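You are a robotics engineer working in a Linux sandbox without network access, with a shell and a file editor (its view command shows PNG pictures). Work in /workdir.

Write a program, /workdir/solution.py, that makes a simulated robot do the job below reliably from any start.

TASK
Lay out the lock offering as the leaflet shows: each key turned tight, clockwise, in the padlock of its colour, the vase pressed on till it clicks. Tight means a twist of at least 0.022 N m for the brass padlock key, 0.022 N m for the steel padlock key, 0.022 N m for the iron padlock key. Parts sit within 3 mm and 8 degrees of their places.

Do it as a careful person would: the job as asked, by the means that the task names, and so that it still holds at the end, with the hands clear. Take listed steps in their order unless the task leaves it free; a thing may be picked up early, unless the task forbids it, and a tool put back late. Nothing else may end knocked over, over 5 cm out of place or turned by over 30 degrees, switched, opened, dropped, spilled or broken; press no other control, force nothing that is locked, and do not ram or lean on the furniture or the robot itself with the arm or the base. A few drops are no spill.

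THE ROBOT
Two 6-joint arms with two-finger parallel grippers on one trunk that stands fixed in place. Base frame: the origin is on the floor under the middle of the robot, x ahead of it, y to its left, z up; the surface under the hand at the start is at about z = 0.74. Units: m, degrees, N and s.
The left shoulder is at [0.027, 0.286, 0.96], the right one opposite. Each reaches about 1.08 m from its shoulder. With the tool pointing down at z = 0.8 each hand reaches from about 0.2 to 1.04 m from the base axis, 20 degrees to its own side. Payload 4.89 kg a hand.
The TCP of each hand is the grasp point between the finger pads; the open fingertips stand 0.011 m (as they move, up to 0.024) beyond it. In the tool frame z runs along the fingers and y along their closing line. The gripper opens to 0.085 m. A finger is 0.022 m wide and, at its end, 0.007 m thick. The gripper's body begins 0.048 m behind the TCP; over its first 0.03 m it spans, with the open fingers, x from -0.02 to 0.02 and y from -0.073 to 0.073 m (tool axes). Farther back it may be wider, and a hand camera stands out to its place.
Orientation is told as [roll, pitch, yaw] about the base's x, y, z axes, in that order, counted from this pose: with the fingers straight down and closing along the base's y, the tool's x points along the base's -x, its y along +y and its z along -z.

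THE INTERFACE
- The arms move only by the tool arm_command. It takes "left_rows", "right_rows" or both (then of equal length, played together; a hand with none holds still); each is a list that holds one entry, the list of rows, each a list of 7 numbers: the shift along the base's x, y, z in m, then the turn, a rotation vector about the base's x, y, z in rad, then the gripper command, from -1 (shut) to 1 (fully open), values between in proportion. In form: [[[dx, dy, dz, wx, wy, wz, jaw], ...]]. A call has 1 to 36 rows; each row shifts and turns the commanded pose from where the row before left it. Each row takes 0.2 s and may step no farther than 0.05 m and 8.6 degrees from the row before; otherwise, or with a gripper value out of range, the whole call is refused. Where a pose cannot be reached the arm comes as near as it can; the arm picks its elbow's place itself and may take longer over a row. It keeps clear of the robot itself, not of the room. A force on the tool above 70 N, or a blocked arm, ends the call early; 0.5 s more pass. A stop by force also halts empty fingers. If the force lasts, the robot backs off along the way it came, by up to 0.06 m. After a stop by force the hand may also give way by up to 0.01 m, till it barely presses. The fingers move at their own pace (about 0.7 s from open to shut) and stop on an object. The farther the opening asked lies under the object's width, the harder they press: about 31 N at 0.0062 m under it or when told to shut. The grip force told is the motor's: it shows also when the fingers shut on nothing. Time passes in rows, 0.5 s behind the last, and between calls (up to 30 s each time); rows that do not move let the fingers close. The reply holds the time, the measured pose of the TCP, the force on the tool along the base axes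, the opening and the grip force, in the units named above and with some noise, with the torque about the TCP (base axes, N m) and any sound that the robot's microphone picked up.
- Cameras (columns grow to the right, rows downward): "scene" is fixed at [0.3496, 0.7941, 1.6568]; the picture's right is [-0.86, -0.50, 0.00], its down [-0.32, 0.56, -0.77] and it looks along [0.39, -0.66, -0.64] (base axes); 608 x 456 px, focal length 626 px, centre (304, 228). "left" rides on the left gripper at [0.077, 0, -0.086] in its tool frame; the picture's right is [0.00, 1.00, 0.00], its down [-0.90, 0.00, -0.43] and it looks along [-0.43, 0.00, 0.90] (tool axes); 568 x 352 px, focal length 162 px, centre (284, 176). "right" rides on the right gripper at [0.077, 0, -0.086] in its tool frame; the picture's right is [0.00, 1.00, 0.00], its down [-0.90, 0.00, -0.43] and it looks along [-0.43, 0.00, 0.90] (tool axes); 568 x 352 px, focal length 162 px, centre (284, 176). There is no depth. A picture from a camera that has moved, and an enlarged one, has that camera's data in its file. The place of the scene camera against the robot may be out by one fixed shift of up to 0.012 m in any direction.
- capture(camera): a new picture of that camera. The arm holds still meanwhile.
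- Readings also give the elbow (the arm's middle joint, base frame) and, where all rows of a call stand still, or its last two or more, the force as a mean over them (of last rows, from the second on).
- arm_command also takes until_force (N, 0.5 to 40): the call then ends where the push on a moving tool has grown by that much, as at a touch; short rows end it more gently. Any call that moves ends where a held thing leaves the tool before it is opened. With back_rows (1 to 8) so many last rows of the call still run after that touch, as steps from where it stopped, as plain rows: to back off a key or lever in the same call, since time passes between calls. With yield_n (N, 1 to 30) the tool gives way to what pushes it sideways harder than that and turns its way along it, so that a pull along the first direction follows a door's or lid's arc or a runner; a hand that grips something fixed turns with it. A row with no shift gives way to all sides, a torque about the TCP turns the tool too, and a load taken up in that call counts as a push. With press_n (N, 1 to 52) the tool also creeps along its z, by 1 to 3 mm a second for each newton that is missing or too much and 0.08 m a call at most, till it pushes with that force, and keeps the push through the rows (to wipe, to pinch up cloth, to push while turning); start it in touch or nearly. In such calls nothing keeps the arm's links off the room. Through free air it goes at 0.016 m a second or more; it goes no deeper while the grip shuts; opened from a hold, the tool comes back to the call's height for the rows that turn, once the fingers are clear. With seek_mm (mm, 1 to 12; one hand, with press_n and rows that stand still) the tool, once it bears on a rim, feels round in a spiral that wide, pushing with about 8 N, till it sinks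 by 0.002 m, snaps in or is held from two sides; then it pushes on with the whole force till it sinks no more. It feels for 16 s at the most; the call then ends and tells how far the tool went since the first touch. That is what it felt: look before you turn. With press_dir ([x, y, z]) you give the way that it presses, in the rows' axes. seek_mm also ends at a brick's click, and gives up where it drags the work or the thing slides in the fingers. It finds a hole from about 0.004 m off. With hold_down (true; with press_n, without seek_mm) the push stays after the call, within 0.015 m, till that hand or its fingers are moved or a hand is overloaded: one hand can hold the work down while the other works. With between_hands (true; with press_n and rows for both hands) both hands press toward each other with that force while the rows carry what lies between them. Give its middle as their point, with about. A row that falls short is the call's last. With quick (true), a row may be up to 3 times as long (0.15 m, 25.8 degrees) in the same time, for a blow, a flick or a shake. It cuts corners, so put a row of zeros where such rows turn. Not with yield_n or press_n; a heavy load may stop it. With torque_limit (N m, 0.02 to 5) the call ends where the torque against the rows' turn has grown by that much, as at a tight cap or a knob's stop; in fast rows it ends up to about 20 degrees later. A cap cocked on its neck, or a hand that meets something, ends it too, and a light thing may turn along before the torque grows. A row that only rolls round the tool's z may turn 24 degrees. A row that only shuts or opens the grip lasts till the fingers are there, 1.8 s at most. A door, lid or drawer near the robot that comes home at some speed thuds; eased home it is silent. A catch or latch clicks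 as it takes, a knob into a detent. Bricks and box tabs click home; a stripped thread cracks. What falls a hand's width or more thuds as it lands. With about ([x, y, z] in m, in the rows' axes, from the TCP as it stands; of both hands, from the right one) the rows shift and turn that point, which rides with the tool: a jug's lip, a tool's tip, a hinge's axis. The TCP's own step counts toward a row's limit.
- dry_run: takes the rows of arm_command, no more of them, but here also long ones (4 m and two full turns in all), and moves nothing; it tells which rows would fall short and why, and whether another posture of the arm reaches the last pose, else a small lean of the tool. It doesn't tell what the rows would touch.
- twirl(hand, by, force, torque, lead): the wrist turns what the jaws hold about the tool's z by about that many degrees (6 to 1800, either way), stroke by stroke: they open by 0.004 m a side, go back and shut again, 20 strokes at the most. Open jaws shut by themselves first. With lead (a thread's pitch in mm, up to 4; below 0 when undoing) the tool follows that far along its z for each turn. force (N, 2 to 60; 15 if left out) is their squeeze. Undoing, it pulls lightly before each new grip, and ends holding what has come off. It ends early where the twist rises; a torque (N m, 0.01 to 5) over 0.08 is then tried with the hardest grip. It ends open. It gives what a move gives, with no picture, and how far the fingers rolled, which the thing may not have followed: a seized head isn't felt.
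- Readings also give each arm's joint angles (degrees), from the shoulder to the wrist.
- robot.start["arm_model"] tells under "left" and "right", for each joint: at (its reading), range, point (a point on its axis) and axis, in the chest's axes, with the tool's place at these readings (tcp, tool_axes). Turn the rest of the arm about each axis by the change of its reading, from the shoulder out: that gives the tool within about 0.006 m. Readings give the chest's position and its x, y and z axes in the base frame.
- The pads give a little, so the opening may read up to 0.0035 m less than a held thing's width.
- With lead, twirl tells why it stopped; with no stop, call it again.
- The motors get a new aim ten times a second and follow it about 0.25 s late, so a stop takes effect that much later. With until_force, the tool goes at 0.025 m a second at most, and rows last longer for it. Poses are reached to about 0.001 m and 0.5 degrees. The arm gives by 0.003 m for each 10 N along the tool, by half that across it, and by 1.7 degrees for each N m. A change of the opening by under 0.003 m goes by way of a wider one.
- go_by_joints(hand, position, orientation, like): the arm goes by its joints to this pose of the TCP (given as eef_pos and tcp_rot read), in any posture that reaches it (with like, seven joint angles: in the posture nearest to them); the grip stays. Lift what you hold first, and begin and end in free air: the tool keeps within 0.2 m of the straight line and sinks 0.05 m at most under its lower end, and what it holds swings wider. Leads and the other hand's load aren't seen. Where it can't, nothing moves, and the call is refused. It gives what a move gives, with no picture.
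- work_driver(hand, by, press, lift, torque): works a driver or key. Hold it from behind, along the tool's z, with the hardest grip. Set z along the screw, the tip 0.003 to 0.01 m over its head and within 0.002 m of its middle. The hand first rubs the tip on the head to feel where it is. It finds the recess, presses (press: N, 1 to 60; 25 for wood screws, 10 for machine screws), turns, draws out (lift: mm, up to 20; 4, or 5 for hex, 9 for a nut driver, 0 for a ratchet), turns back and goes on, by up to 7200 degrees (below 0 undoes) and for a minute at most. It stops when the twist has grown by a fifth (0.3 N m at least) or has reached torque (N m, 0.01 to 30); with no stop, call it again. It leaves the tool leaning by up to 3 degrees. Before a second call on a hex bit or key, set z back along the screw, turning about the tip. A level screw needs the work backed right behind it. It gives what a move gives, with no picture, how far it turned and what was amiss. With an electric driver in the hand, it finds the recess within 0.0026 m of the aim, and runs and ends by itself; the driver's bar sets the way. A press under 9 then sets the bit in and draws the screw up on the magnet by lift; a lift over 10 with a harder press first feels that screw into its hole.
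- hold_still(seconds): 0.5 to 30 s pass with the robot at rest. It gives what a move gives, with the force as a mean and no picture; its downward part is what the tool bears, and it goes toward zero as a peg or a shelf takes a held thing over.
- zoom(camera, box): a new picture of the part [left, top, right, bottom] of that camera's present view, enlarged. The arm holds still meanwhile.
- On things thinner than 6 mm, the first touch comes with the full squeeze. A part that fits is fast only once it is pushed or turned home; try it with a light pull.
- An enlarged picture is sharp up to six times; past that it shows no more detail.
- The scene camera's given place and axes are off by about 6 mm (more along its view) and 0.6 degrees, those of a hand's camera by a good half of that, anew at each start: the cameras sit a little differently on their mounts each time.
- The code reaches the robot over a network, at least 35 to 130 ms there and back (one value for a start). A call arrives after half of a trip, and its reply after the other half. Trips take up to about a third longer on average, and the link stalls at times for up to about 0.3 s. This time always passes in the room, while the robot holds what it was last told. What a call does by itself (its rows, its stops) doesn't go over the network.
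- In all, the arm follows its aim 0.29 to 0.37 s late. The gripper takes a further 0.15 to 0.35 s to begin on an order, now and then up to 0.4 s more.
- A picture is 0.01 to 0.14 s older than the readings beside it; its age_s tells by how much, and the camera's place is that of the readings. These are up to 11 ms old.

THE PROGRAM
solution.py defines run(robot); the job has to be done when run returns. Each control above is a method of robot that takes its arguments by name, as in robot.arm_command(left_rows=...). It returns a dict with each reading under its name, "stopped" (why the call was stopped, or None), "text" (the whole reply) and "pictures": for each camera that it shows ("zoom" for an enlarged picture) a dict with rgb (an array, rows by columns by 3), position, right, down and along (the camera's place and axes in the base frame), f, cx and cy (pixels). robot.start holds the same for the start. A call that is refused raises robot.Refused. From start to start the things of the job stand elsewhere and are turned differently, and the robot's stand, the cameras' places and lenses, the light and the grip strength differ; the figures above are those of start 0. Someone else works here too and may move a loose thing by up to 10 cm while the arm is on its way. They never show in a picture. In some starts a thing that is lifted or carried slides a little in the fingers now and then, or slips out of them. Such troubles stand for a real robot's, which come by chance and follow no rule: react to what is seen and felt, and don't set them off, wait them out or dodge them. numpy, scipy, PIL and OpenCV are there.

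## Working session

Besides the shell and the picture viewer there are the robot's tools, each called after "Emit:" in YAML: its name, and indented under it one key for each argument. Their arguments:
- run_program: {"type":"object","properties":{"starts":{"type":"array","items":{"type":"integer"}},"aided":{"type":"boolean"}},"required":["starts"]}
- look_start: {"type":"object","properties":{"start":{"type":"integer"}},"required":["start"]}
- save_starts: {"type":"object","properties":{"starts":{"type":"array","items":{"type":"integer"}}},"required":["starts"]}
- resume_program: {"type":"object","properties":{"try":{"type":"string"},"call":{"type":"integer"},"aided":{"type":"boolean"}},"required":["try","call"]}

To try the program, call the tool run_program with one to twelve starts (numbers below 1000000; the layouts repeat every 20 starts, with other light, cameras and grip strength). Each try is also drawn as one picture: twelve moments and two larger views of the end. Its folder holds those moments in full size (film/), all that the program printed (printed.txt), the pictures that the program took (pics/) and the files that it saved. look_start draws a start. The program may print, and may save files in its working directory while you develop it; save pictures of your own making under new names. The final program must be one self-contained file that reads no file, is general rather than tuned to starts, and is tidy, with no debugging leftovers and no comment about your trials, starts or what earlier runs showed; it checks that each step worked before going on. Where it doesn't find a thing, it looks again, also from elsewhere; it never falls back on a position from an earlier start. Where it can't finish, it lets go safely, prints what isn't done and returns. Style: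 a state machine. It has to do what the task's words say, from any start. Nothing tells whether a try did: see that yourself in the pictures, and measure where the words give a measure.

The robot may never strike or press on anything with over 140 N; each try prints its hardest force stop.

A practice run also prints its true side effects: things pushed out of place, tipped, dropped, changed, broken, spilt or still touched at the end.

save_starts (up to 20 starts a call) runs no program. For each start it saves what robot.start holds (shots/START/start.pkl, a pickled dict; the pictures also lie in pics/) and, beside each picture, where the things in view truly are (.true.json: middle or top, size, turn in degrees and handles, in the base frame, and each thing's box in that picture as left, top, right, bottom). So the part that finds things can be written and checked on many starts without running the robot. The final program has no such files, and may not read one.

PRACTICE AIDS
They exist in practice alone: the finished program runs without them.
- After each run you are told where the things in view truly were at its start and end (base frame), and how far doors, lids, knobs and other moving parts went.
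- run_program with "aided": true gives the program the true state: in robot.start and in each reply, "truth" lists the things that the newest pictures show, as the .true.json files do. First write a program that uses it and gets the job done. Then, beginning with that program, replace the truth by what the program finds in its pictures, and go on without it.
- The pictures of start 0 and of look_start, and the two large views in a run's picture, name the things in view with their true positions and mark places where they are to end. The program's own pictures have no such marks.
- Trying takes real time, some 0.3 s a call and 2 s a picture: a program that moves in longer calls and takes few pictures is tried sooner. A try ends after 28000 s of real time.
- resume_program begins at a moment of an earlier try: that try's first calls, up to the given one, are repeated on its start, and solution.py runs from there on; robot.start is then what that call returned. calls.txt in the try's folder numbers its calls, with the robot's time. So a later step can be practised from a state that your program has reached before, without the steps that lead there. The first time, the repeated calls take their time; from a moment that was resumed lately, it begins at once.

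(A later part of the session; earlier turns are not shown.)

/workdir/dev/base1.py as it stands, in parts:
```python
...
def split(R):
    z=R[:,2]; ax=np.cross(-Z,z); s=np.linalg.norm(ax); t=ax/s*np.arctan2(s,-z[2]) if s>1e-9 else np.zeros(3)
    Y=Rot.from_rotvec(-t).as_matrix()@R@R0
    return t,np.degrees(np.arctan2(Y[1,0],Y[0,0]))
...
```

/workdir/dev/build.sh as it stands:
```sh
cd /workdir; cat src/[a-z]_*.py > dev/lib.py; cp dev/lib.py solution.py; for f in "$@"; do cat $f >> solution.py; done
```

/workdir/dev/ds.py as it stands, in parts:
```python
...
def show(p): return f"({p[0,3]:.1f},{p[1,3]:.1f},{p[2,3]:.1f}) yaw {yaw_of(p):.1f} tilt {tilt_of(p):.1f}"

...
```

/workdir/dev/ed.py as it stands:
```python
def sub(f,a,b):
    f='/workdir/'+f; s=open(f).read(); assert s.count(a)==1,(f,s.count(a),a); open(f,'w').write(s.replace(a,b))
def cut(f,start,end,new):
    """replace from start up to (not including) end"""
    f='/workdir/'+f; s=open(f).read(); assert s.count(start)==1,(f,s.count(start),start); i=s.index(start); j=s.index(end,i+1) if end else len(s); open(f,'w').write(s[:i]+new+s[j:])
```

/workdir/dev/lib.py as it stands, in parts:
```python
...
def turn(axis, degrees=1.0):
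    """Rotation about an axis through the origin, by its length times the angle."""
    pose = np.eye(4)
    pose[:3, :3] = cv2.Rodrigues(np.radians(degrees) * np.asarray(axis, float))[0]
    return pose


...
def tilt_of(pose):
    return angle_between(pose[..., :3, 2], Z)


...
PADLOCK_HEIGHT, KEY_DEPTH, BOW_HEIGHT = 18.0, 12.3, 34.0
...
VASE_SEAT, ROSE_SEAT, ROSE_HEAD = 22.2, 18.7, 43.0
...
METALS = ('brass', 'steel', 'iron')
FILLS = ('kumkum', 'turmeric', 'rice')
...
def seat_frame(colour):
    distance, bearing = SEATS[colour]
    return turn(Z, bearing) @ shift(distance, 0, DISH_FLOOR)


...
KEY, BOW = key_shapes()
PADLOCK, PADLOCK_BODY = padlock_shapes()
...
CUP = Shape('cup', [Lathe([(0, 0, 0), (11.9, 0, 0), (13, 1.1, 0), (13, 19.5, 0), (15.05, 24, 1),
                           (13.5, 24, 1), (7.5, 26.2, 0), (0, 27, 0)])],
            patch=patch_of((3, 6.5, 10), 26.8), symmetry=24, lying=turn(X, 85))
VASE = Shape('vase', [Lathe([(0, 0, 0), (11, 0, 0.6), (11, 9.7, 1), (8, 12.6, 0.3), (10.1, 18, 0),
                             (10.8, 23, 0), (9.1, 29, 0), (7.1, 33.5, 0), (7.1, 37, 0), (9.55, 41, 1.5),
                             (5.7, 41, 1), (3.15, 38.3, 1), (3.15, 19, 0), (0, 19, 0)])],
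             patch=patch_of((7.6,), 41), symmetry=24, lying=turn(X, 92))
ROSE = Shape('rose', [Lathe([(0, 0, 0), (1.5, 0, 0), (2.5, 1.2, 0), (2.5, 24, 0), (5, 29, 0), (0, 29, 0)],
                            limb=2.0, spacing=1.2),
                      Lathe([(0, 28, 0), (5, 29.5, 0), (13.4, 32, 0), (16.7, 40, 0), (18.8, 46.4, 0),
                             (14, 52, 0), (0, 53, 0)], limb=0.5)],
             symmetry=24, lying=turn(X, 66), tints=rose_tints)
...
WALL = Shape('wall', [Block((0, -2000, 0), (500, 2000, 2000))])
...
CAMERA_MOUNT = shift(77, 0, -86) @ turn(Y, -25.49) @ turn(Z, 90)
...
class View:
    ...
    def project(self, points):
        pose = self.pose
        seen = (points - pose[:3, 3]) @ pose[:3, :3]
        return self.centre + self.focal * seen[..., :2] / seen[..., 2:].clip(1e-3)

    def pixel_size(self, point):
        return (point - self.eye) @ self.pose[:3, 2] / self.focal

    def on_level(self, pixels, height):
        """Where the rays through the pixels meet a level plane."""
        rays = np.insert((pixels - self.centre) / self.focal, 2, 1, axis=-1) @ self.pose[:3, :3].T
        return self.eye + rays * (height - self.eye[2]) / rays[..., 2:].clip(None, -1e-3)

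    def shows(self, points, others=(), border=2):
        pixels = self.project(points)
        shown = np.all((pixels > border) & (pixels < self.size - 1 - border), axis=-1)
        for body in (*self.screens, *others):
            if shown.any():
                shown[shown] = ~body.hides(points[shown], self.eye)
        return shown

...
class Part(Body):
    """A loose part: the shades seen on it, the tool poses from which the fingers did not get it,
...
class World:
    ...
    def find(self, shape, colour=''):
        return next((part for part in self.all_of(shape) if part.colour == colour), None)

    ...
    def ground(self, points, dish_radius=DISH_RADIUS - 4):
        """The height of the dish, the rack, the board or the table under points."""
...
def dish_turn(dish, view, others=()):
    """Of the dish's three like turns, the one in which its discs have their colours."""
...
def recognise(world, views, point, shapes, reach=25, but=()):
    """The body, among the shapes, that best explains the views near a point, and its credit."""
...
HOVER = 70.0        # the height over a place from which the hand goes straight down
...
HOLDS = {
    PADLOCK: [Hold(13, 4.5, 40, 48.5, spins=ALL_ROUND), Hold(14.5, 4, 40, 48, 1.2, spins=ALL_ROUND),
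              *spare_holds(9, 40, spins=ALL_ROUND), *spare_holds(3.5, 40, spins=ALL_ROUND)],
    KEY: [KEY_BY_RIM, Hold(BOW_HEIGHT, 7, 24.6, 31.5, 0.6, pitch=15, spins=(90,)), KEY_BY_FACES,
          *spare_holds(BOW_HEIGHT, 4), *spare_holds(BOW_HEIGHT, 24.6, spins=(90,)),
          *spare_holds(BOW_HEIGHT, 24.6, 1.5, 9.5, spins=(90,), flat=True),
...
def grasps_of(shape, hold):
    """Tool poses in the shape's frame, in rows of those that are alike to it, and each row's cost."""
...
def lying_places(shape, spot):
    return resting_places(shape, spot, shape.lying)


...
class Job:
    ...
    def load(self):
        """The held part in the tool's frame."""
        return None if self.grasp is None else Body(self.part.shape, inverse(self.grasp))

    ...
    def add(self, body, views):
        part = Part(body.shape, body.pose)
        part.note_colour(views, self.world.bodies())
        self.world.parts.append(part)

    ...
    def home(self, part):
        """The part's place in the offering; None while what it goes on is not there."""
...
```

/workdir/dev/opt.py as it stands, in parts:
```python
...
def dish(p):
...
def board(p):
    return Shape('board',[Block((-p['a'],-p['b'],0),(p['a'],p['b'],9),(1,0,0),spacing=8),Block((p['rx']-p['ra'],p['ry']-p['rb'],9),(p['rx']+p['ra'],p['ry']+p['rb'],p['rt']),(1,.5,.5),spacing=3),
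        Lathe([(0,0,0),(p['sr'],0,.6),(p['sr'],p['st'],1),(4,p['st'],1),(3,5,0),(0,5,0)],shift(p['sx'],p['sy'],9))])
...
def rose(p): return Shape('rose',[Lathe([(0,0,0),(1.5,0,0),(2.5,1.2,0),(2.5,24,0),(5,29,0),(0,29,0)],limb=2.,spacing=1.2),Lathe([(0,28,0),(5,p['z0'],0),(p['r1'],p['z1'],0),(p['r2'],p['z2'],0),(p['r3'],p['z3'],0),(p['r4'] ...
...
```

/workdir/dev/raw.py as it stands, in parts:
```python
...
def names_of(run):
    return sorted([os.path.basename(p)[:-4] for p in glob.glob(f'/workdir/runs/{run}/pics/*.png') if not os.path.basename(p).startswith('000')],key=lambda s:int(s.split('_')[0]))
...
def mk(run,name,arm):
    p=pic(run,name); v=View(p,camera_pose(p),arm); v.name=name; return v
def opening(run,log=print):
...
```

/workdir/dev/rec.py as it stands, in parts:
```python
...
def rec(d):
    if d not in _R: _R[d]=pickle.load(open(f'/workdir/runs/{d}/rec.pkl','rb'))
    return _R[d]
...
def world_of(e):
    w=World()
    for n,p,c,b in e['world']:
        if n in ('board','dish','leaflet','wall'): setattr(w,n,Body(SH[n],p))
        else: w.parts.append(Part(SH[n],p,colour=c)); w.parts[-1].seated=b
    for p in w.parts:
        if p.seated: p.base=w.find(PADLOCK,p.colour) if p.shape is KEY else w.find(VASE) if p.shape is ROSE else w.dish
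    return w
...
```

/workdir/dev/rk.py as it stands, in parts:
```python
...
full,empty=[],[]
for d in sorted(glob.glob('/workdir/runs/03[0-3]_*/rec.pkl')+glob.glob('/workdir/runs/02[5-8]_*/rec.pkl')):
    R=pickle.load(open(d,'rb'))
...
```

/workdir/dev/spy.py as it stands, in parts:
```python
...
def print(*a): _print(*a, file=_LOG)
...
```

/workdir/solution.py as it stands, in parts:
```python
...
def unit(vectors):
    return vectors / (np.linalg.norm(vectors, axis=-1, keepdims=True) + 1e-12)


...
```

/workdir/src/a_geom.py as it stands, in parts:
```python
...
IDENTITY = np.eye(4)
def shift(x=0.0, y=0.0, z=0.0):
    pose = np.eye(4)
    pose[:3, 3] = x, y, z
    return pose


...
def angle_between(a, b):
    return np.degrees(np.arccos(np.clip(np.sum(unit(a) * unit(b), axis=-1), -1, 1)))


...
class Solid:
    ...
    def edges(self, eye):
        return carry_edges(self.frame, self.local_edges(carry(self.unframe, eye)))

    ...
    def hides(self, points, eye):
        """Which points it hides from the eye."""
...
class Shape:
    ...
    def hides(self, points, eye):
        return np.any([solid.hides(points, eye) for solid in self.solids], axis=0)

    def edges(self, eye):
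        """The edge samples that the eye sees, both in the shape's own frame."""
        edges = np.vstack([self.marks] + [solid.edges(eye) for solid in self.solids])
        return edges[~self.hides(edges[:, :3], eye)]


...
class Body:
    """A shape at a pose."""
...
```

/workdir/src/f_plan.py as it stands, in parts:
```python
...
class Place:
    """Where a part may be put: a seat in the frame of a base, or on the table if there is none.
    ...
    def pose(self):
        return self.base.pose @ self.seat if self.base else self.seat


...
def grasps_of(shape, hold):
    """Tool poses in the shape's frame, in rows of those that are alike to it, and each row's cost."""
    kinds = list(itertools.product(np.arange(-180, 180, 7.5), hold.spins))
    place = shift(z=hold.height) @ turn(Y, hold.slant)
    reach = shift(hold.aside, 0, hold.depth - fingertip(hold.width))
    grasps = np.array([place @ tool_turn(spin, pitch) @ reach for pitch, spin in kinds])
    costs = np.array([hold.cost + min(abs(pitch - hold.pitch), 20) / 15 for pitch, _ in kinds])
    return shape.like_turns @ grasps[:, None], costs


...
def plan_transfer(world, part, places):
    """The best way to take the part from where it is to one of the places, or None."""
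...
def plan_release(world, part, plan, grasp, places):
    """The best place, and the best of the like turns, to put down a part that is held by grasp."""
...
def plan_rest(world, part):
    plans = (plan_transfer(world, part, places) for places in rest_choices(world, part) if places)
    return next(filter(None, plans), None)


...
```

View /tmp/m261.png

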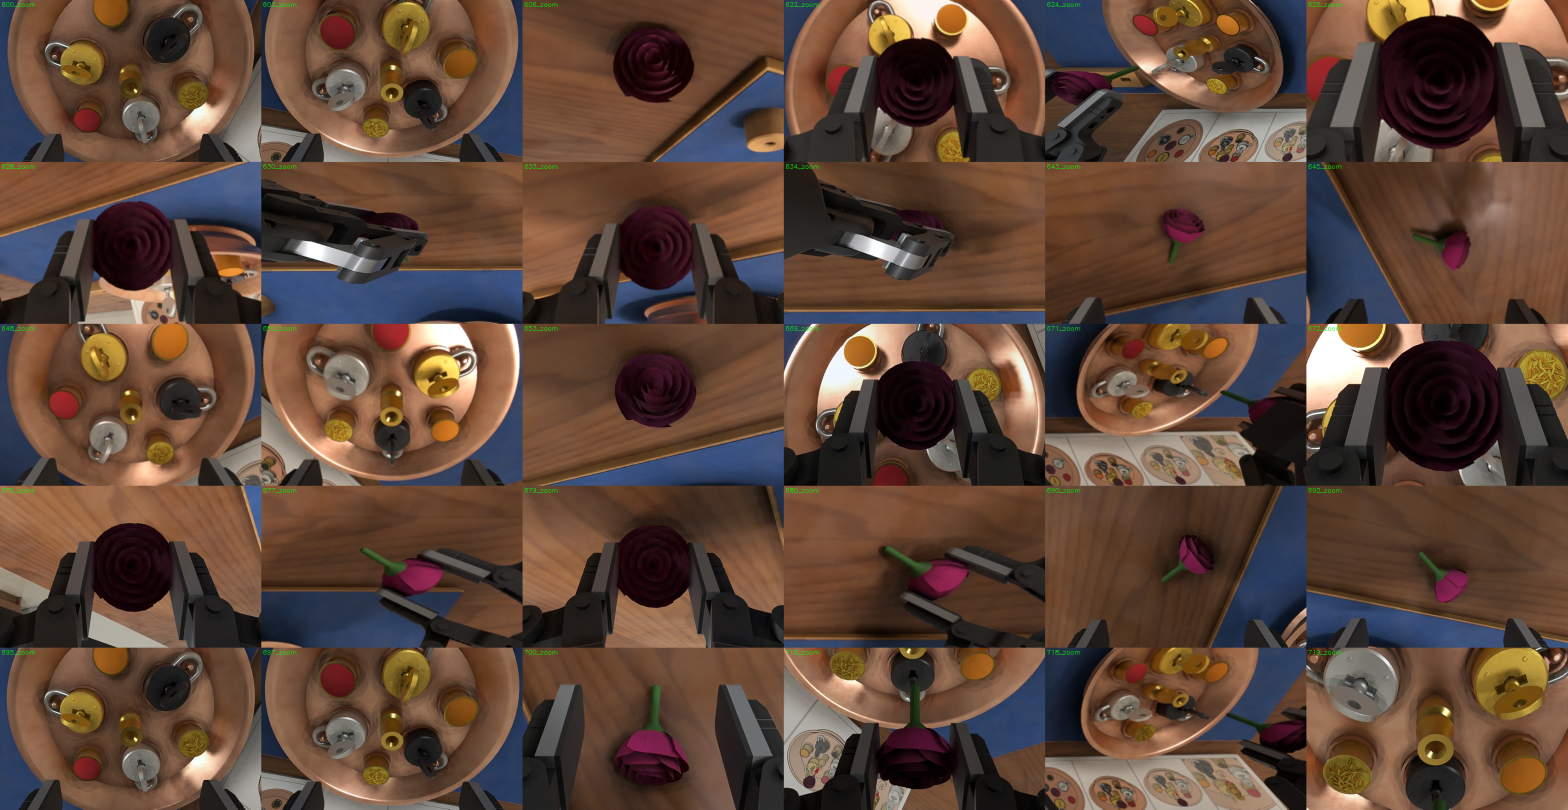

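```bash
cd /workdir && sed -n 135,300p src/f_plan.py; cat dev/t9.py | head -40
```

```text
    go there open past the body, and shut."""
    lean = angle_between(tools[:, :3, 2], -Z)
    spare = np.minimum(reserve(side, tools), reserve(side, shift(*out + HOVER * Z) @ tools))
    gaps = np.where((lean < MOST_LEAN) & (spare > 6), 15.0, -np.inf)
    offsets = [share * out for share in (0, 0.33, 0.67) if out.any()]
    offsets += [out + lift * Z for lift in (0, 8, 20, 40, HOVER)]
    stages = [(offset, hold.opening, [*others, body] if body else others) for offset in offsets]
    for offset, opening, obstacles in [(np.zeros(3), hold.width, others), *stages]:
        clear = gaps > LEAST_ROOM
        if clear.any():
            balls = arm_balls(side, shift(*offset + 2 * hold.flat * Z) @ tools[clear], opening)
            gaps[clear] = np.minimum(gaps[clear], room(world, *balls, obstacles))
    costs = (lean / 30) ** 2 + ((30 - spare).clip(0) / 24) ** 2 + (3.2 - gaps).clip(0)
    return np.where(gaps > LEAST_ROOM, costs, np.inf)


def grasp_costs(world, side, part, pose, grasps, hold):
    """What each grasp of the part at a pose costs."""
    body, tools = Body(part.shape, pose), pose @ grasps.reshape(-1, 4, 4)
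    costs = way_costs(world, side, tools, way_out(world, body), hold, world.bodies(part), body)
    return costs.reshape(grasps.shape[:-2])


def cheapest(plans):
    return min((plan for plan in plans if np.isfinite(plan.cost)), key=lambda plan: plan.cost, default=None)


def plan_transfer(world, part, places):
    """The best way to take the part from where it is to one of the places, or None."""
    plans = []
    for hold, side in itertools.product(HOLDS[part.shape], SIDES):
        if any(plan.cost < hold.cost for plan in plans):
            continue
        grasps, costs = grasps_of(part.shape, hold)
        taking = grasp_costs(world, side, part, part.pose, grasps, hold)
        for tool in part.failed_grasps:
            if gap_between(tool, part.pose) < 60:
                turns = (inverse(tool) @ part.pose @ grasps)[..., :3, :3]
                taking += 2 * (np.trace(turns, axis1=-2, axis2=-1) > 2.8)
        usable = np.isfinite(taking.min(axis=1))
        grasps, costs, taking = grasps[usable], costs[usable], taking[usable]
        for place in places if usable.any() else ():
            leaving = grasp_costs(world, side, part, place.pose, grasps, hold)
            totals = costs + taking.min(axis=1) + leaving.min(axis=1)
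            row = np.argmin(totals)
            plans.append(Plan(totals[row], side, hold, grasps[row, np.argmin(taking[row])], place))
    return cheapest(plans)


def plan_release(world, part, plan, grasp, places):
    """The best place, and the best of the like turns, to put down a part that is held by grasp."""
    grasps = part.shape.like_turns @ grasp
    plans = []
    for place in places:
        costs = grasp_costs(world, plan.side, part, place.pose, grasps, plan.hold)
        costs += [np.linalg.norm(rotation_between(part.pose @ grasp, place.pose @ other)) / 300
                  for other in grasps]
        plans.append(Plan(costs.min(), plan.side, plan.hold, grasps[np.argmin(costs)], place))
    return cheapest(plans)


def plan_stroke(world, key, wanted, active):
    """The grasp with which the key is best turned clockwise, by as much of wanted as can be."""
    plans = []
    for side, hold in itertools.product(SIDES, (KEY_BY_FACES, KEY_BY_RIM)):
        grasps = grasps_of(KEY, hold)[0].reshape(-1, 4, 4)
        grasps = grasps[angle_between(grasps[:, :3, 2], -Z) < 40]
        worst = np.zeros(len(grasps))
        for swing in np.linspace(0, wanted, int(wanted / 9) + 2):
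            turned = key.pose @ turn(Z, -swing)
            worst = np.maximum(worst, grasp_costs(world, side, key, turned, grasps, hold))
            grasps, worst = grasps[np.isfinite(worst)], worst[np.isfinite(worst)]
            if not len(grasps):
                break
            if swing == wanted or 20 < swing < wanted - 45:
                cost = worst.min() + 2.5 * (hold is KEY_BY_RIM) + 0.3 * (side != active)
                cost += (swing < wanted) * (1 + 3 * (1 - swing / wanted))
                plans.append(Plan(cost, side, hold, grasps[np.argmin(worst)], swing=swing))
    return cheapest(plans)


def free_spots(world, part):
    """Level points with room all round that both arms reach well, best first and well apart."""
    x, y = np.meshgrid(np.arange(430, 800, 15.0), np.arange(-330, 331, 15.0))
    points = np.c_[x.ravel(), y.ravel(), np.zeros(x.size)]
    points[:, 2] = world.ground(points)
    points = points[(np.abs(world.board_inset(points)) > 50) & world.on_table(points)]
    on_board = carry(inverse(world.board.pose), points)
    gaps = [world.dish_distance(points) - DISH_RADIUS, world.leaflet.distance(points)]
    gaps += [solid.distance(on_board) for solid in BOARD.solids[1:]]
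    gaps += [np.linalg.norm((points - other.middle)[:, :2], axis=1) - 25
             for other in world.parts if other is not part]
    free = np.min(gaps, axis=0)
    scores = free.clip(None, 110) - 0.15 * np.linalg.norm(points[:, :2] - (560, 0), axis=1)
    found = []
    for index in np.argsort(-scores):
        if free[index] > 45 and all(np.linalg.norm(points[index] - other) > 120 for other in found):
            found.append(points[index])
    return found[:3]


def resting_places(shape, spot, rest, headings=12):
    """A shape turned by rest and set on the level, its middle over a spot, in so many headings."""
    pose = shift(*-carry(rest, shape.middle)[:2], -carry(rest, shape.skin)[:, 2].min()) @ rest
    return [Place(shift(*spot) @ turn(Z, 360 * k / headings) @ pose) for k in range(headings)]


def lying_places(shape, spot):
    return resting_places(shape, spot, shape.lying)


def upright_places(world, part, spot):
    """Where the part can be left standing: at a spot on the table, or, a key, in the rack."""
    if part.shape is not KEY:
        return resting_places(part.shape, spot, IDENTITY, 1 if part.shape.symmetry > 2 else 12)
    others = [other for other in world.parts if other is not part]
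    places = [Place(slot, world.board, 14) for slot in RACK_SLOTS]
    return [place for place in places if room(world, carry(place.pose, [[20 * Z]]), 0.0, others) > 8]


def handy_places(world, part, spot):
    """The ways to lay the part at a spot from which it can be stood up in one move."""
    upright, start, handy = upright_places(world, part, spot)[::3], part.pose, []
    for place in lying_places(part.shape, spot):
        part.pose = place.pose
        handy += [place] if plan_transfer(world, part, upright) else []
    part.pose = start
    return handy


def rest_choices(world, part):
    """Sets of places at free spots that make the part easier to place, best first: stood up (not the
    rose, which would topple), laid so that it can be stood up next, left level to settle on its side,
    or just brought there."""
    spots = free_spots(world, part)
    yield from (upright_places(world, part, spot) for spot in spots if part.shape is not ROSE)
    yield from (handy_places(world, part, spot) for spot in spots)
    for spot in spots[:1]:
        if tilt_of(part.pose) > 135:
            yield resting_places(part.shape, spot, turn(X, 90))
        if np.linalg.norm((part.middle - spot)[:2]) > 40:
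            yield resting_places(part.shape, spot, part.pose)


def plan_rest(world, part):
    plans = (plan_transfer(world, part, places) for places in rest_choices(world, part) if places)
    return next(filter(None, plans), None)


def plan_clearing(world, part, place):
    """A loose part that lies by the part or its place, with a way to set it aside; or None."""
    for other in world.parts:
        racked = other.shape is KEY and tilt_of(other.pose) < 20
        nearest = np.linalg.norm(other.middle - (part.middle, place.pose[:3, 3]), axis=1).min()
        if other is not part and not other.base and not racked and nearest < 65:
            plan = plan_rest(world, other)
            if plan:
                return other, plan
    return None


def plan_drag(world, part):
    """A way to draw a part toward more room with the shut fingers' tip on top of it, or None."""
    others, bulk = world.bodies(part), bulk_of(part)
    tips = np.array([tool_turn(yaw, lean) @ shift(-10 * np.sign(lean), 0, -fingertip(0))
                     for yaw in range(0, 360, 15) for lean in (-40, -25, 0, 12, 25, 40, 55)])
from ds import *
import time
from multiprocessing import Pool
cv2.setNumThreads(1)
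def world(s):
    V,T,arms,D=load(s); w=mkworld(V,T,D); w.wall=Body(WALL,shift(w.board.pose[0,3]+385,0,740))
    for k,c in zip(w.parts,('steel','brass','iron')): k.colour=c
    for n,t in T.items():
        sh=shape_of(n)
        if sh in (None,KEY): continue
        b=recognise(w,[v for v in V if v.tag==n],1e3*np.array(t['centre']),[sh])[0] if t['tilt'] and not (s==4 and sh is ROSE) else true_body(t)
        w.parts.append(Part(sh,b.pose,colour=n.split()[0] if sh in (PADLOCK,CUP) else ''))
    return w
def job(s):
    w=world(s); J=Job.__new__(Job); J.world=w; o=f'{s}:'; t0=time.time()
    for sh,cs in STEPS:
        for c in cs:
            p=w.find(sh,c); o+=f' |{c[:2]}{sh.name[:2]}'
            for k in range(3):
                h=J.home(p); d=plan_transfer(w,p,[h]); tip=tilt_of(p.pose)>45
                pl=(plan_rest(w,p) if tip or not d else None) or d
                if not pl: o+=' NONE'; break
                r=plan_release(w,p,pl,pl.grasp,[pl.place])
                o+=f" {pl.side[0]}{pl.cost:.1f}{'' if pl is d else '*'}{'F' if pl.hold is KEY_BY_FACES else ''}:{180-tilt_of(p.pose@pl.grasp):.0f}/{180-tilt_of(pl.place.pose@r.grasp):.0f}"
                p.pose=pl.place.pose
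                if pl is d: break
            p.pose=h.pose; p.base=h.base; p.fast=True
            while sh is KEY and p.turned<190:
                pl=plan_stroke(w,p,198-p.turned,'right')
                if not pl: o+=' NOSTROKE'; break
                o+=f" {pl.side[0]}{pl.swing:.0f}{'R' if pl.hold is KEY_BY_RIM else ''}"; p.turned+=pl.swing; p.pose=p.pose@turn(Z,-pl.swing)
            p.pose=h.pose
    return o+f' {time.time()-t0:.0f}s'
if __name__=='__main__':
  for o in Pool(2).imap(job,STARTS if len(sys.argv)<2 else list(map(int,sys.argv[1:]))): print(o)
```

```bash
cd /workdir/dev && grep -n "def hides" -A14 ../src/a_geom.py | head -50; cat > rb.py <<'EOF'
from ds import *
hold=HOLDS[ROSE][0]; g,c=grasps_of(ROSE,hold); rose=Body(ROSE,IDENTITY)
vase=Body(VASE,shift(z=-ROSE_SEAT-HOVER))
for p,t,k in zip(np.arange(-180,180,7.5),g[:,0],c):
    if not -75<=p<=30: continue
    eye=(t@CAMERA_MOUNT)[:3,3]; e=vase.edges(eye)
    print(p,'cost %.1f'%k,'eye angle %.0f'%angle_between(eye-hold.height*Z,Z),'vase hidden %.2f'%rose.hides(e[:,:3],eye).mean(),'tip hidden',rose.hides(np.array([[0,0,-1.]]),eye))
EOF
python3 rb.py
```

```text
130:    def hides(self, points, eye):
131-        """Which points it hides from the eye."""
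132-        start = carry(self.unframe, points)
133-        ray = carry(self.unframe, eye) - start + 1e-9
134-        a, b = (self.low - start) / ray, (self.high - start) / ray
135-        enter = np.minimum(a, b).max(axis=1).clip(0)
136-        leave = np.maximum(a, b).min(axis=1).clip(None, 1)
137-        hidden = leave > enter
138-        if hidden.any():
139-            steps = np.linspace(0.01, 0.99, 16)
140-            along = enter[hidden, None] + (leave - enter)[hidden, None] * steps
141-            probes = start[hidden, None] + along[..., None] * ray[hidden, None]
142-            hidden[hidden] = (self.local_distance(probes) < -0.2).any(axis=1)
143-        return hidden
144-
--
271:    def hides(self, points, eye):
272-        return np.any([solid.hides(points, eye) for solid in self.solids], axis=0)
273-
274-    def edges(self, eye):
275-        """The edge samples that the eye sees, both in the shape's own frame."""
276-        edges = np.vstack([self.marks] + [solid.edges(eye) for solid in self.solids])
277-        return edges[~self.hides(edges[:, :3], eye)]
278-
279-
280-@dataclass(eq=False)
281-class Body:
282-    """A shape at a pose."""
283-    shape: Shape
284-    pose: np.ndarray
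285-
--
297:    def hides(self, points, eye):
298-        back = inverse(self.pose)
299-        return self.shape.hides(carry(back, points), carry(back, eye))
300-
301-    def edges(self, eye):
302-        return carry_edges(self.pose, self.shape.edges(carry(inverse(self.pose), eye)))
303-
304-
-75.0 cost 1.3 eye angle 37 vase hidden 0.00 tip hidden [ True]
-67.5 cost 1.3 eye angle 29 vase hidden 0.00 tip hidden [ True]
-60.0 cost 1.3 eye angle 22 vase hidden 0.10 tip hidden [ True]
-52.5 cost 1.3 eye angle 14 vase hidden 0.70 tip hidden [ True]
-45.0 cost 1.3 eye angle 7 vase hidden 1.00 tip hidden [ True]
-37.5 cost 1.3 eye angle 1 vase hidden 1.00 tip hidden [ True]
-30.0 cost 1.3 eye angle 8 vase hidden 1.00 tip hidden [ True]
-22.5 cost 1.3 eye angle 16 vase hidden 0.47 tip hidden [ True]
-15.0 cost 1.3 eye angle 23 vase hidden 0.04 tip hidden [ True]
-7.5 cost 1.3 eye angle 31 vase hidden 0.00 tip hidden [ True]
0.0 cost 1.0 eye angle 38 vase hidden 0.00 tip hidden [ True]
7.5 cost 0.5 eye angle 46 vase hidden 0.00 tip hidden [ True]
15.0 cost 0.0 eye angle 53 vase hidden 0.00 tip hidden [ True]
22.5 cost 0.5 eye angle 61 vase hidden 0.00 tip hidden [ True]
30.0 cost 1.0 eye angle 68 vase hidden 0.00 tip hidden [False]
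```

```bash
cd /workdir/dev && cat > rb2.py <<'EOF'
# rose plans in recorded worlds
from rec import *
seen=set()
for d in sorted(glob.glob('/workdir/runs/03[0-3]_*/rec.pkl')+glob.glob('/workdir/runs/027_*/rec.pkl'),reverse=True):
    run=d.split('/')[-2]; lay=int(run.split('start')[1])%20
    if lay in seen: continue
    R=pickle.load(open(d,'rb'))
    for e in R['events']:
        w=world_of(e); rose,vase=w.find(ROSE),w.find(VASE)
        if rose and vase and vase.base and not rose.base and tilt_of(rose.pose)>40: break
    else: continue
    seen.add(lay); home=Place(shift(z=ROSE_SEAT),vase,23); p=plan_transfer(w,rose,[home])
    if not p: print(lay,'none'); continue
    r=plan_release(w,rose,p,p.grasp,[home])
    print('%2d %s cost %.1f hold %.1f eye %2.0f lean %2.0f/%2.0f'%(lay,p.side[0],p.cost,p.hold.cost,angle_between((p.grasp@CAMERA_MOUNT)[:3,3]-43*Z,Z),180-tilt_of(rose.pose@p.grasp),180-tilt_of(home.pose@r.grasp)))
EOF
OMP_NUM_THREADS=1 python3 rb2.py | sort -n > /tmp/old.txt; python3 - <<'EOF'
from ed import *
sub('src/f_plan.py',"""    return shape.like_turns @ grasps[:, None], costs
""","""    if shape is ROSE:       # seen along its axis, its head hides the vase
        costs += 3 * (angle_between((grasps @ CAMERA_MOUNT)[:, :3, 3] - ROSE_HEAD * Z, Z) < 18)
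    return shape.like_turns @ grasps[:, None], costs
""")
EOF
cd .. && sh dev/build.sh && cd dev && OMP_NUM_THREADS=1 python3 rb2.py | sort -n > /tmp/new.txt; paste /tmp/old.txt /tmp/new.txt; grep -n "ROSE_HEAD" ../src/*.py
```

```text
6 none	6 none
10 r cost 4.2 hold 0.0 eye 61 lean 53/22	10 r cost 4.2 hold 0.0 eye 61 lean 53/22
13 l cost 5.4 hold 0.0 eye 53 lean 66/15	13 l cost 5.4 hold 0.0 eye 53 lean 66/15
16 l cost 3.2 hold 0.0 eye 53 lean 51/15	16 l cost 3.2 hold 0.0 eye 53 lean 51/15
19 l cost 3.2 hold 0.0 eye 53 lean 51/15	19 l cost 3.2 hold 0.0 eye 53 lean 51/15
../src/b_shapes.py:8:VASE_SEAT, ROSE_SEAT, ROSE_HEAD = 22.2, 18.7, 43.0
../src/f_plan.py:122:        costs += 3 * (angle_between((grasps @ CAMERA_MOUNT)[:, :3, 3] - ROSE_HEAD * Z, Z) < 18)
../src/g_job.py:447:        mark = {ROSE: ROSE_HEAD * Z, KEY: BOW_HEIGHT * Z}.get(part.shape, part.shape.middle)
```

```bash
cd /workdir/dev && sed -i 's/ and tilt_of(rose.pose)>40//' rb2.py && OMP_NUM_THREADS=1 python3 rb2.py | sort -n > /tmp/new.txt; cp lib.py /tmp/lib_new.py; cp clean_036.py lib.py; OMP_NUM_THREADS=1 python3 rb2.py | sort -n > /tmp/old.txt; cp /tmp/lib_new.py lib.py; paste /tmp/old.txt /tmp/new.txt
```

```text
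 0 l cost 0.5 hold 0.0 eye 53 lean 15/15	 0 l cost 0.5 hold 0.0 eye 53 lean 15/15
 1 r cost 0.5 hold 0.0 eye 53 lean 15/15	 1 r cost 0.5 hold 0.0 eye 53 lean 15/15
 2 r cost 0.4 hold 0.0 eye 53 lean 13/15	 2 r cost 0.4 hold 0.0 eye 53 lean 13/15
 3 l cost 0.5 hold 0.0 eye 53 lean 15/15	 3 l cost 0.5 hold 0.0 eye 53 lean 15/15
 4 l cost 0.5 hold 0.0 eye 53 lean 15/15	 4 l cost 0.5 hold 0.0 eye 53 lean 15/15
 5 l cost 0.5 hold 0.0 eye 53 lean 15/15	 5 l cost 0.5 hold 0.0 eye 53 lean 15/15
 6 r cost 0.8 hold 0.0 eye 53 lean 15/15	 6 r cost 0.8 hold 0.0 eye 53 lean 15/15
 7 l cost 0.5 hold 0.0 eye 53 lean 15/15	 7 l cost 0.5 hold 0.0 eye 53 lean 15/15
 8 l cost 0.5 hold 0.0 eye 53 lean 15/15	 8 l cost 0.5 hold 0.0 eye 53 lean 15/15
 9 r cost 0.5 hold 0.0 eye 53 lean 15/14	 9 r cost 0.5 hold 0.0 eye 53 lean 15/14
10 r cost 4.2 hold 0.0 eye 61 lean 53/22	10 r cost 4.2 hold 0.0 eye 61 lean 53/22
11 l cost 0.5 hold 0.0 eye 53 lean 15/15	11 l cost 0.5 hold 0.0 eye 53 lean 15/15
12 l cost 0.5 hold 0.0 eye 53 lean 15/14	12 l cost 0.5 hold 0.0 eye 53 lean 15/14
13 l cost 5.4 hold 0.0 eye 53 lean 66/15	13 l cost 5.4 hold 0.0 eye 53 lean 66/15
14 l cost 0.5 hold 0.0 eye 53 lean 15/15	14 l cost 0.5 hold 0.0 eye 53 lean 15/15
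15 r cost 0.5 hold 0.0 eye 53 lean 15/15	15 r cost 0.5 hold 0.0 eye 53 lean 15/15
16 l cost 3.2 hold 0.0 eye 53 lean 51/15	16 l cost 3.2 hold 0.0 eye 53 lean 51/15
17 r cost 0.5 hold 0.0 eye 53 lean 15/15	17 r cost 0.5 hold 0.0 eye 53 lean 15/15
18 l cost 0.5 hold 0.0 eye 53 lean 15/15	18 l cost 0.5 hold 0.0 eye 53 lean 15/15
19 l cost 3.2 hold 0.0 eye 53 lean 51/15	19 l cost 3.2 hold 0.0 eye 53 lean 51/15
```

```bash
cd /workdir/dev && cat > rb3.py <<'EOF'
from raw import *
def laid(run):
    w,arms=opening(run,lambda *a:0); w.wall=Body(WALL,shift(w.board.pose[0,3]+385,0,740))
    w.dish.pose=dish_turn(w.dish,mk(run,[n for n in names_of(run) if 'zoom' in n][5],arms['left'])).pose
    for c in METALS:
        p=Part(PADLOCK,w.dish.pose@seat_frame(c),colour=c,base=w.dish); w.parts+=[p,Part(KEY,p.pose@shift(z=PADLOCK_HEIGHT-KEY_DEPTH),colour=c,base=p)]
    w.parts+=[Part(CUP,w.dish.pose@seat_frame(c),colour=c,base=w.dish) for c in FILLS]+[Part(VASE,w.dish.pose@shift(z=VASE_SEAT),base=w.dish)]
    return w,arms
def say(w,rose,tag):
    home=Place(shift(z=ROSE_SEAT),w.find(VASE),23); p=plan_transfer(w,rose,[home])
    if not p: return print(tag,'none')
    r=plan_release(w,rose,p,p.grasp,[home])
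    print(tag,'%s cost %.1f hold %.1f eye %2.0f lean %2.0f/%2.0f'%(p.side[0],p.cost,p.hold.cost,angle_between((p.grasp@CAMERA_MOUNT)[:3,3]-43*Z,Z),180-tilt_of(rose.pose@p.grasp),180-tilt_of(home.pose@r.grasp)))
run='036_start261'; w,arms=laid(run); a=FA('right')
for pair in (('643','645'),('690','692')):
    vs=[mk(run,n+'_zoom',a) for n in pair]; pt=vs[0].on_level(vs[0].size/2,757)
    b,sc=recognise(w,vs,pt,[ROSE],45); rose=Part(ROSE,b.pose); w.parts.append(rose); say(w,rose,f'{pair[0]} tilt {tilt_of(b.pose):.0f}'); w.parts.pop()
for place in lying_places(ROSE,np.array([637,-335,740.])):
    rose=Part(ROSE,place.pose); w.parts.append(rose); say(w,rose,'heading %4.0f'%np.degrees(np.arctan2(place.pose[1,2],place.pose[0,2]))); w.parts.pop()
EOF
OMP_NUM_THREADS=1 python3 rb3.py > /tmp/new.txt; cp clean_036.py lib.py; OMP_NUM_THREADS=1 python3 rb3.py > /tmp/old.txt; cp /tmp/lib_new.py lib.py; paste /tmp/old.txt /tmp/new.txt; cd ..; ls runs/036_start261/pics/*.png | sort -V | sed -n 15,60p | xargs -n1 basename | tr '\n' ' '
```

```text
643 tilt 82 l cost 5.7 hold 0.6 eye  1 lean 45/37	643 tilt 82 r cost 5.8 hold 0.6 eye 82 lean 37/45
690 tilt 99 l cost 7.1 hold 0.0 eye 76 lean 62/37	690 tilt 99 l cost 7.1 hold 0.0 eye 76 lean 62/37
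heading  -90 r cost 3.2 hold 0.0 eye 53 lean 51/15	heading  -90 r cost 3.2 hold 0.0 eye 53 lean 51/15
heading  -60 r cost 3.2 hold 0.0 eye 53 lean 51/15	heading  -60 r cost 3.2 hold 0.0 eye 53 lean 51/15
heading  -30 r cost 3.2 hold 0.0 eye 53 lean 51/15	heading  -30 r cost 3.2 hold 0.0 eye 53 lean 51/15
heading   -0 r cost 4.6 hold 0.6 eye 52 lean 51/15	heading   -0 r cost 4.6 hold 0.6 eye 52 lean 51/15
heading   30 r cost 4.9 hold 0.6 eye 75 lean 31/37	heading   30 r cost 4.9 hold 0.6 eye 75 lean 31/37
heading   60 r cost 4.9 hold 0.6 eye 75 lean 31/37	heading   60 r cost 4.9 hold 0.6 eye 75 lean 31/37
heading   90 l cost 3.5 hold 0.0 eye 68 lean 36/30	heading   90 l cost 3.5 hold 0.0 eye 68 lean 36/30
heading  120 r cost 4.8 hold 0.0 eye 53 lean 51/15	heading  120 r cost 4.8 hold 0.0 eye 53 lean 51/15
heading  150 r cost 4.9 hold 0.6 eye  1 lean 31/37	heading  150 r cost 4.9 hold 0.6 eye 75 lean 31/37
heading  180 r cost 4.7 hold 0.6 eye  8 lean 21/45	heading  180 l cost 4.7 hold 0.6 eye 82 lean 21/45
heading -150 r cost 3.2 hold 0.0 eye 53 lean 51/15	heading -150 r cost 3.2 hold 0.0 eye 53 lean 51/15
heading -120 r cost 3.2 hold 0.0 eye 53 lean 51/15	heading -120 r cost 3.2 hold 0.0 eye 53 lean 51/15
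035_zoom.png 037_zoom.png 040_zoom.png 042_zoom.png 045_zoom.png 047_zoom.png 050_zoom.png 052_zoom.png 055_zoom.png 058_zoom.png 060_zoom.png 063_zoom.png 065_zoom.png 069_zoom.png 072_zoom.png 074_zoom.png 077_zoom.png 080_zoom.png 082_zoom.png 085_zoom.png 087_zoom.png 090_zoom.png 092_zoom.png 096_zoom.png 098_zoom.png 101_zoom.png 103_zoom.png 107_zoom.png 121_zoom.png 122_zoom.png 124_zoom.png 136_zoom.png 138_zoom.png 140_zoom.png 153_zoom.png 154_zoom.png 156_zoom.png 162_zoom.png 165_zoom.png 167_zoom.png 178_zoom.png 179_zoom.png 182_zoom.png 193_zoom.png 195_zoom.png 198_zoom.png 
```

```bash
cd /workdir/dev && cat > rb4.py <<'EOF'
from raw import *
for run,n,start in (('036_start261','606_zoom',(637,-335)),('035_start258','678_zoom',(641,-241))):
    a=FA('right'); a.width=48; v=mk(run,n,a); ray=unit(v.on_level(v.size/2,783)-v.eye)
    print(run,'line of sight from the vertical %.0f'%angle_between(ray,-Z),'aimed at',v.on_level(v.size/2,783).round(0),'start',start,'tool lean %.0f'%(180-tilt_of(v.tool)))
EOF
python3 rb4.py; cd ..; python3 dev/lint.py | tail -1; diff dev/clean_036.py solution.py; md5sum solution.py
```

```text
036_start261 line of sight from the vertical 55 aimed at [ 543. -376.  783.] start (637, -335) tool lean 41
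035_start258 line of sight from the vertical 56 aimed at [ 525. -266.  783.] start (641, -241) tool lean 41
2286 lines; >110: 0 >120: []
1337a1338,1339
>     if shape is ROSE:       # seen along its axis, its head hides the vase
>         costs += 3 * (angle_between((grasps @ CAMERA_MOUNT)[:, :3, 3] - ROSE_HEAD * Z, Z) < 18)
69bcbdf833e6eb043eca452c31b8d272  solution.py
```

```bash
cd /workdir && grep -h "TRUTH.*rose" runs/03[0-3]_*/log.txt runs/027_*/log.txt | head -14 | cut -c1-170; cd dev; cat > rb5.py <<'EOF'
from raw import *
# crops round the rose's start place through a run
for run,start in (('036_start261',(637,-335)),('035_start258',(641,-241))):
    a=FA('right'); ims=[]
    N=['000_right']+names_of(run)
    for n in N:
        v=mk(run,n,a); P=np.array([[start[0],start[1],766.]])
        if ((P[0]-v.eye)@v.pose[:3,2])>50 and v.shows(P,border=25)[0]:
            c=v.project(P)[0]; h=max(16,int(75/v.pixel_size(P[0])))
            im=cv2.getRectSubPix(v.rgb,(2*h,2*h),tuple(map(float,c)))[...,::-1].clip(0,255).astype(np.uint8)
            im=cv2.resize(im,(190,190)); cv2.putText(im,n,(3,14),0,.5,(0,255,0),1); ims.append(im)
    ims=(ims[:3]+ims[-5:]+[np.zeros((190,190,3),np.uint8)]*8)[:8]; cv2.imwrite(f'/tmp/r_{run}.png',np.hstack(ims))
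cv2.imwrite('/tmp/o.png',np.vstack([cv2.imread(f'/tmp/r_{r}.png') for r in ('036_start261','035_start258')]))
EOF
python3 rb5.py
```

```text
   TRUTH pink rose [1.011, -0.307, 0.766] y-23.0 t0 -> [0.957, -0.252, 0.833] y61.0 t113
   TRUTH pink rose [0.957, -0.252, 0.833] y61.0 t113 -> [0.985, -0.241, 0.768] y116.0 t173
   TRUTH pink rose [0.984, -0.241, 0.767] y116.0 t174 -> [0.988, -0.225, 0.768] y121.0 t144
   TRUTH pink rose [0.988, -0.225, 0.768] y121.0 t144 -> [0.983, -0.243, 0.766] y104.0 t180
   TRUTH pink rose [0.983, -0.243, 0.766] y104.0 t180 -> [0.983, -0.258, 0.768] y106.0 t149
   TRUTH pink rose [0.983, -0.258, 0.768] y106.0 t149 -> [0.983, -0.239, 0.766] y104.0 t180
   TRUTH pink rose [0.983, -0.239, 0.766] y104.0 t180 -> [0.983, -0.255, 0.768] y107.0 t149
   TRUTH pink rose [0.983, -0.255, 0.768] y107.0 t149 -> [0.983, -0.235, 0.766] y107.0 t180
   TRUTH pink rose [0.983, -0.235, 0.766] y107.0 t180 -> [0.983, -0.25, 0.768] y109.0 t150
   TRUTH pink rose [0.983, -0.25, 0.768] y109.0 t150 -> [0.983, -0.229, 0.766] y106.0 t180
   TRUTH pink rose [0.983, -0.229, 0.767] y106.0 t179 -> [0.984, -0.244, 0.768] y108.0 t149
   TRUTH pink rose [0.984, -0.244, 0.768] y108.0 t149 -> [0.983, -0.225, 0.766] y106.0 t180
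   TRUTH pink rose [0.983, -0.225, 0.767] y106.0 t179 -> [0.983, -0.24, 0.768] y111.0 t148
   TRUTH pink rose [0.983, -0.24, 0.768] y111.0 t148 -> [0.983, -0.221, 0.766] y108.0 t180
```

View /tmp/o.png

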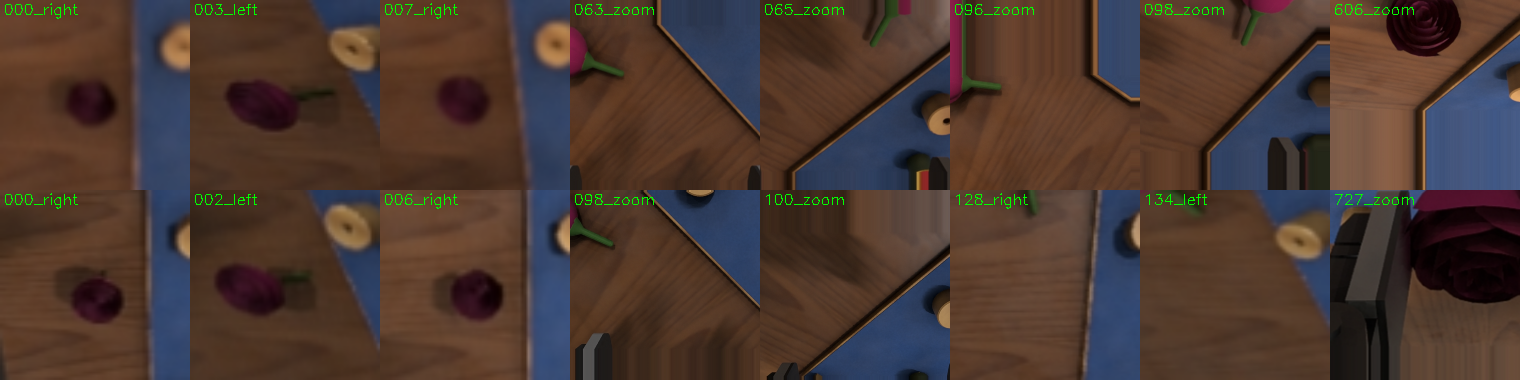

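```bash
cd /workdir; grep -c "TRUTH.*rose.*t1[4-8][0-9]" runs/03[0-3]_*/log.txt runs/02[5-8]_*/log.txt | grep -v ":0"; f=$(grep -l "0.983, -0.258, 0.768" runs/*/log.txt); echo $f; n=$(grep -n "0.983, -0.243, 0.766" $f | head -1 | cut -d: -f1); sed -n "$n,+16p" $f | cut -c1-170; tail -3 $f | cut -c1-150
```

```text
runs/027_start146/log.txt:21
runs/027_start146/log.txt
   TRUTH pink rose [0.988, -0.225, 0.768] y121.0 t144 -> [0.983, -0.243, 0.766] y104.0 t180
== verify #889 t=1758 rose
   recognise [ 984. -213.  767.] rose 0.58
   judge 0.63
    (982.6,-243.2,792.1) yaw 110.4 tilt 179.5  err [-0.1 -0.1 -0.4] [pink rose yaw 104.0 tilt 180] w 85.3
== prepare #893 t=1764 rose
   plan right cost -4.5 hold 0,0,0.0,0 lean 12 swing 0 to (982.6,-271.2,792.1) yaw 110.4 tilt 179.5 cpu 27.0
== drag #893 t=1764 rose
   track rose True 0.53 d [0.6 0.4 0. ] -0.9 err [ 0.4  0.3 -0.3] [pin
   #902 stop=stopped in row 7 (right hand): the force on the tool changed by as much as  heard=None F=[0.3, -0.3, 1.7] M=[0.01, 0.01, -0.01] z=0.8184 w=0.0001
   TRUTH pink rose [0.983, -0.243, 0.766] y104.0 t180 -> [0.983, -0.258, 0.768] y106.0 t149
   TRUTH pink rose [0.983, -0.258, 0.768] y106.0 t149 -> [0.983, -0.239, 0.766] y104.0 t180
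== verify #904 t=1815 rose
   recognise [ 983. -271.  766.] rose 0.45
   recognise [ 983. -239.  766.] rose 0.47
   judge 0.49
    (982.6,-239.2,792.1) yaw 92.4 tilt 179.7  err [-0.2 -0.2 -0.4] [pink rose yaw 104.0 tilt 180] w 85.4
== finish #1093 t=2386 
Not done: rose
calls 1094 t 2391 cpu 458
```

```bash
cd /workdir/dev && cat > ru.py <<'EOF'
from rec import *
import time
R=rec('027_start146'); e=R['events'][-3]; w=world_of(e); rose=w.find(ROSE)
if not rose: rose=Part(ROSE,IDENTITY); w.parts.append(rose)
home=Place(shift(z=ROSE_SEAT),w.find(VASE),23)
print(show(w.dish.pose),show(w.leaflet.pose))
for x,y in ((983,-243),(1010,-307),(900,-350),(750,-350),(600,-200),(560,100),(835,130)):
    rose.pose=shift(x,y,w.ground(np.array([x,y,0.]))+52.5)@turn(X,180); t=time.time()
    d=plan_transfer(w,rose,[home]); r=None if d else plan_rest(w,rose); p=d or r
    print((x,y),'direct' if d else 'rest' if r else 'NONE',p and (p.side,round(p.cost,1),p.hold.height,show(p.place.pose)),'%.0fs'%(time.time()-t))
EOF
OMP_NUM_THREADS=1 python3 ru.py; sed -n '/^def plan_drag/,$p' ../src/f_plan.py | head -32
```

```text
(834.1,-34.7,749.3) yaw 0.0 tilt 0.3 (1005.2,-38.3,739.8) yaw -0.3 tilt 0.6
(983, -243) rest ('right', np.float64(7.5), 38, '(565.0,26.5,758.5) yaw 0.0 tilt 90.0') 23s
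(1010, -307) rest ('right', np.float64(7.3), 38, '(565.0,26.5,758.5) yaw 0.0 tilt 90.0') 23s
(900, -350) rest ('right', np.float64(7.3), 38, '(565.0,26.5,758.5) yaw 0.0 tilt 90.0') 24s
(750, -350) rest ('right', np.float64(7.3), 38, '(565.0,26.5,758.5) yaw 0.0 tilt 90.0') 26s
(600, -200) rest ('right', np.float64(7.3), 38, '(565.0,26.5,758.5) yaw 0.0 tilt 90.0') 27s
(560, 100) rest ('left', np.float64(7.3), 38, '(565.0,26.5,758.5) yaw 0.0 tilt 90.0') 28s
(835, 130) rest ('left', np.float64(10.6), 38, '(565.0,24.2,741.8) yaw 0.0 tilt 66.0') 9s
def plan_drag(world, part):
    """A way to draw a part toward more room with the shut fingers' tip on top of it, or None."""
    others, bulk = world.bodies(part), bulk_of(part)
    tips = np.array([tool_turn(yaw, lean) @ shift(-10 * np.sign(lean), 0, -fingertip(0))
                     for yaw in range(0, 360, 15) for lean in (-40, -25, 0, 12, 25, 40, 55)])
    for length, moving, touched in ((28, part, bulk), (28, part, part), (12, bulk, bulk)):
        top = touched.skin[touched.skin[:, 2] > touched.skin[:, 2].max() - 2.5]
        plans = []
        for step in length * ring(1, 0, np.pi / 8)[:-1]:
            sweep = moving.skin + 3 * Z + np.linspace(0, 1, 6)[:, None, None] * step
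            gaps = room(world, sweep, 0.0, others)
            free = room(world, (part.middle + step + np.outer((30, 50), Z))[None], 22.0, others)[0]
            touch = 0.7 * top[np.argmax(top @ step)] + 0.3 * top.mean(axis=0)
            tools = shift(*touch[:2], top[:, 2].max() + 3) @ tips
            for side in SIDES if gaps.min() > min(1, gaps[0]) - 1 else ():
                costs = way_costs(world, side, tools, step, FINGERTIP, others)
                grasp = inverse(part.pose) @ tools[np.argmin(costs)]
                place = Place(shift(*step) @ part.pose)
                plans.append(Plan(costs.min() - free / 3, side, FINGERTIP, grasp, place))
        if cheapest(plans):
            return cheapest(plans)
    return None


def route(world, arm, target, opening, load=None, but=()):
    """Poses that take the hand to a target over and round everything, or None."""
    obstacles = world.bodies(*but)
    ends = np.array([arm.pose, target])
    needed = min(12, room(world, *arm_balls(arm.side, ends, opening, load), obstacles).min() - 2)
    floor = min(world.table + 58, lowest(arm.side, ends, opening, load).min() - 2)
    for height, back in itertools.product((0, 170, 230, 310), (0, 60, 160)):
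        corners = [shift(-back, 0, max(0, world.table + height - end[2, 3])) @ end for end in ends]
```

```bash
cd /workdir && sh dev/build.sh && md5sum solution.py && cp solution.py dev/clean_037.py
```

```text
69bcbdf833e6eb043eca452c31b8d272  solution.py
```

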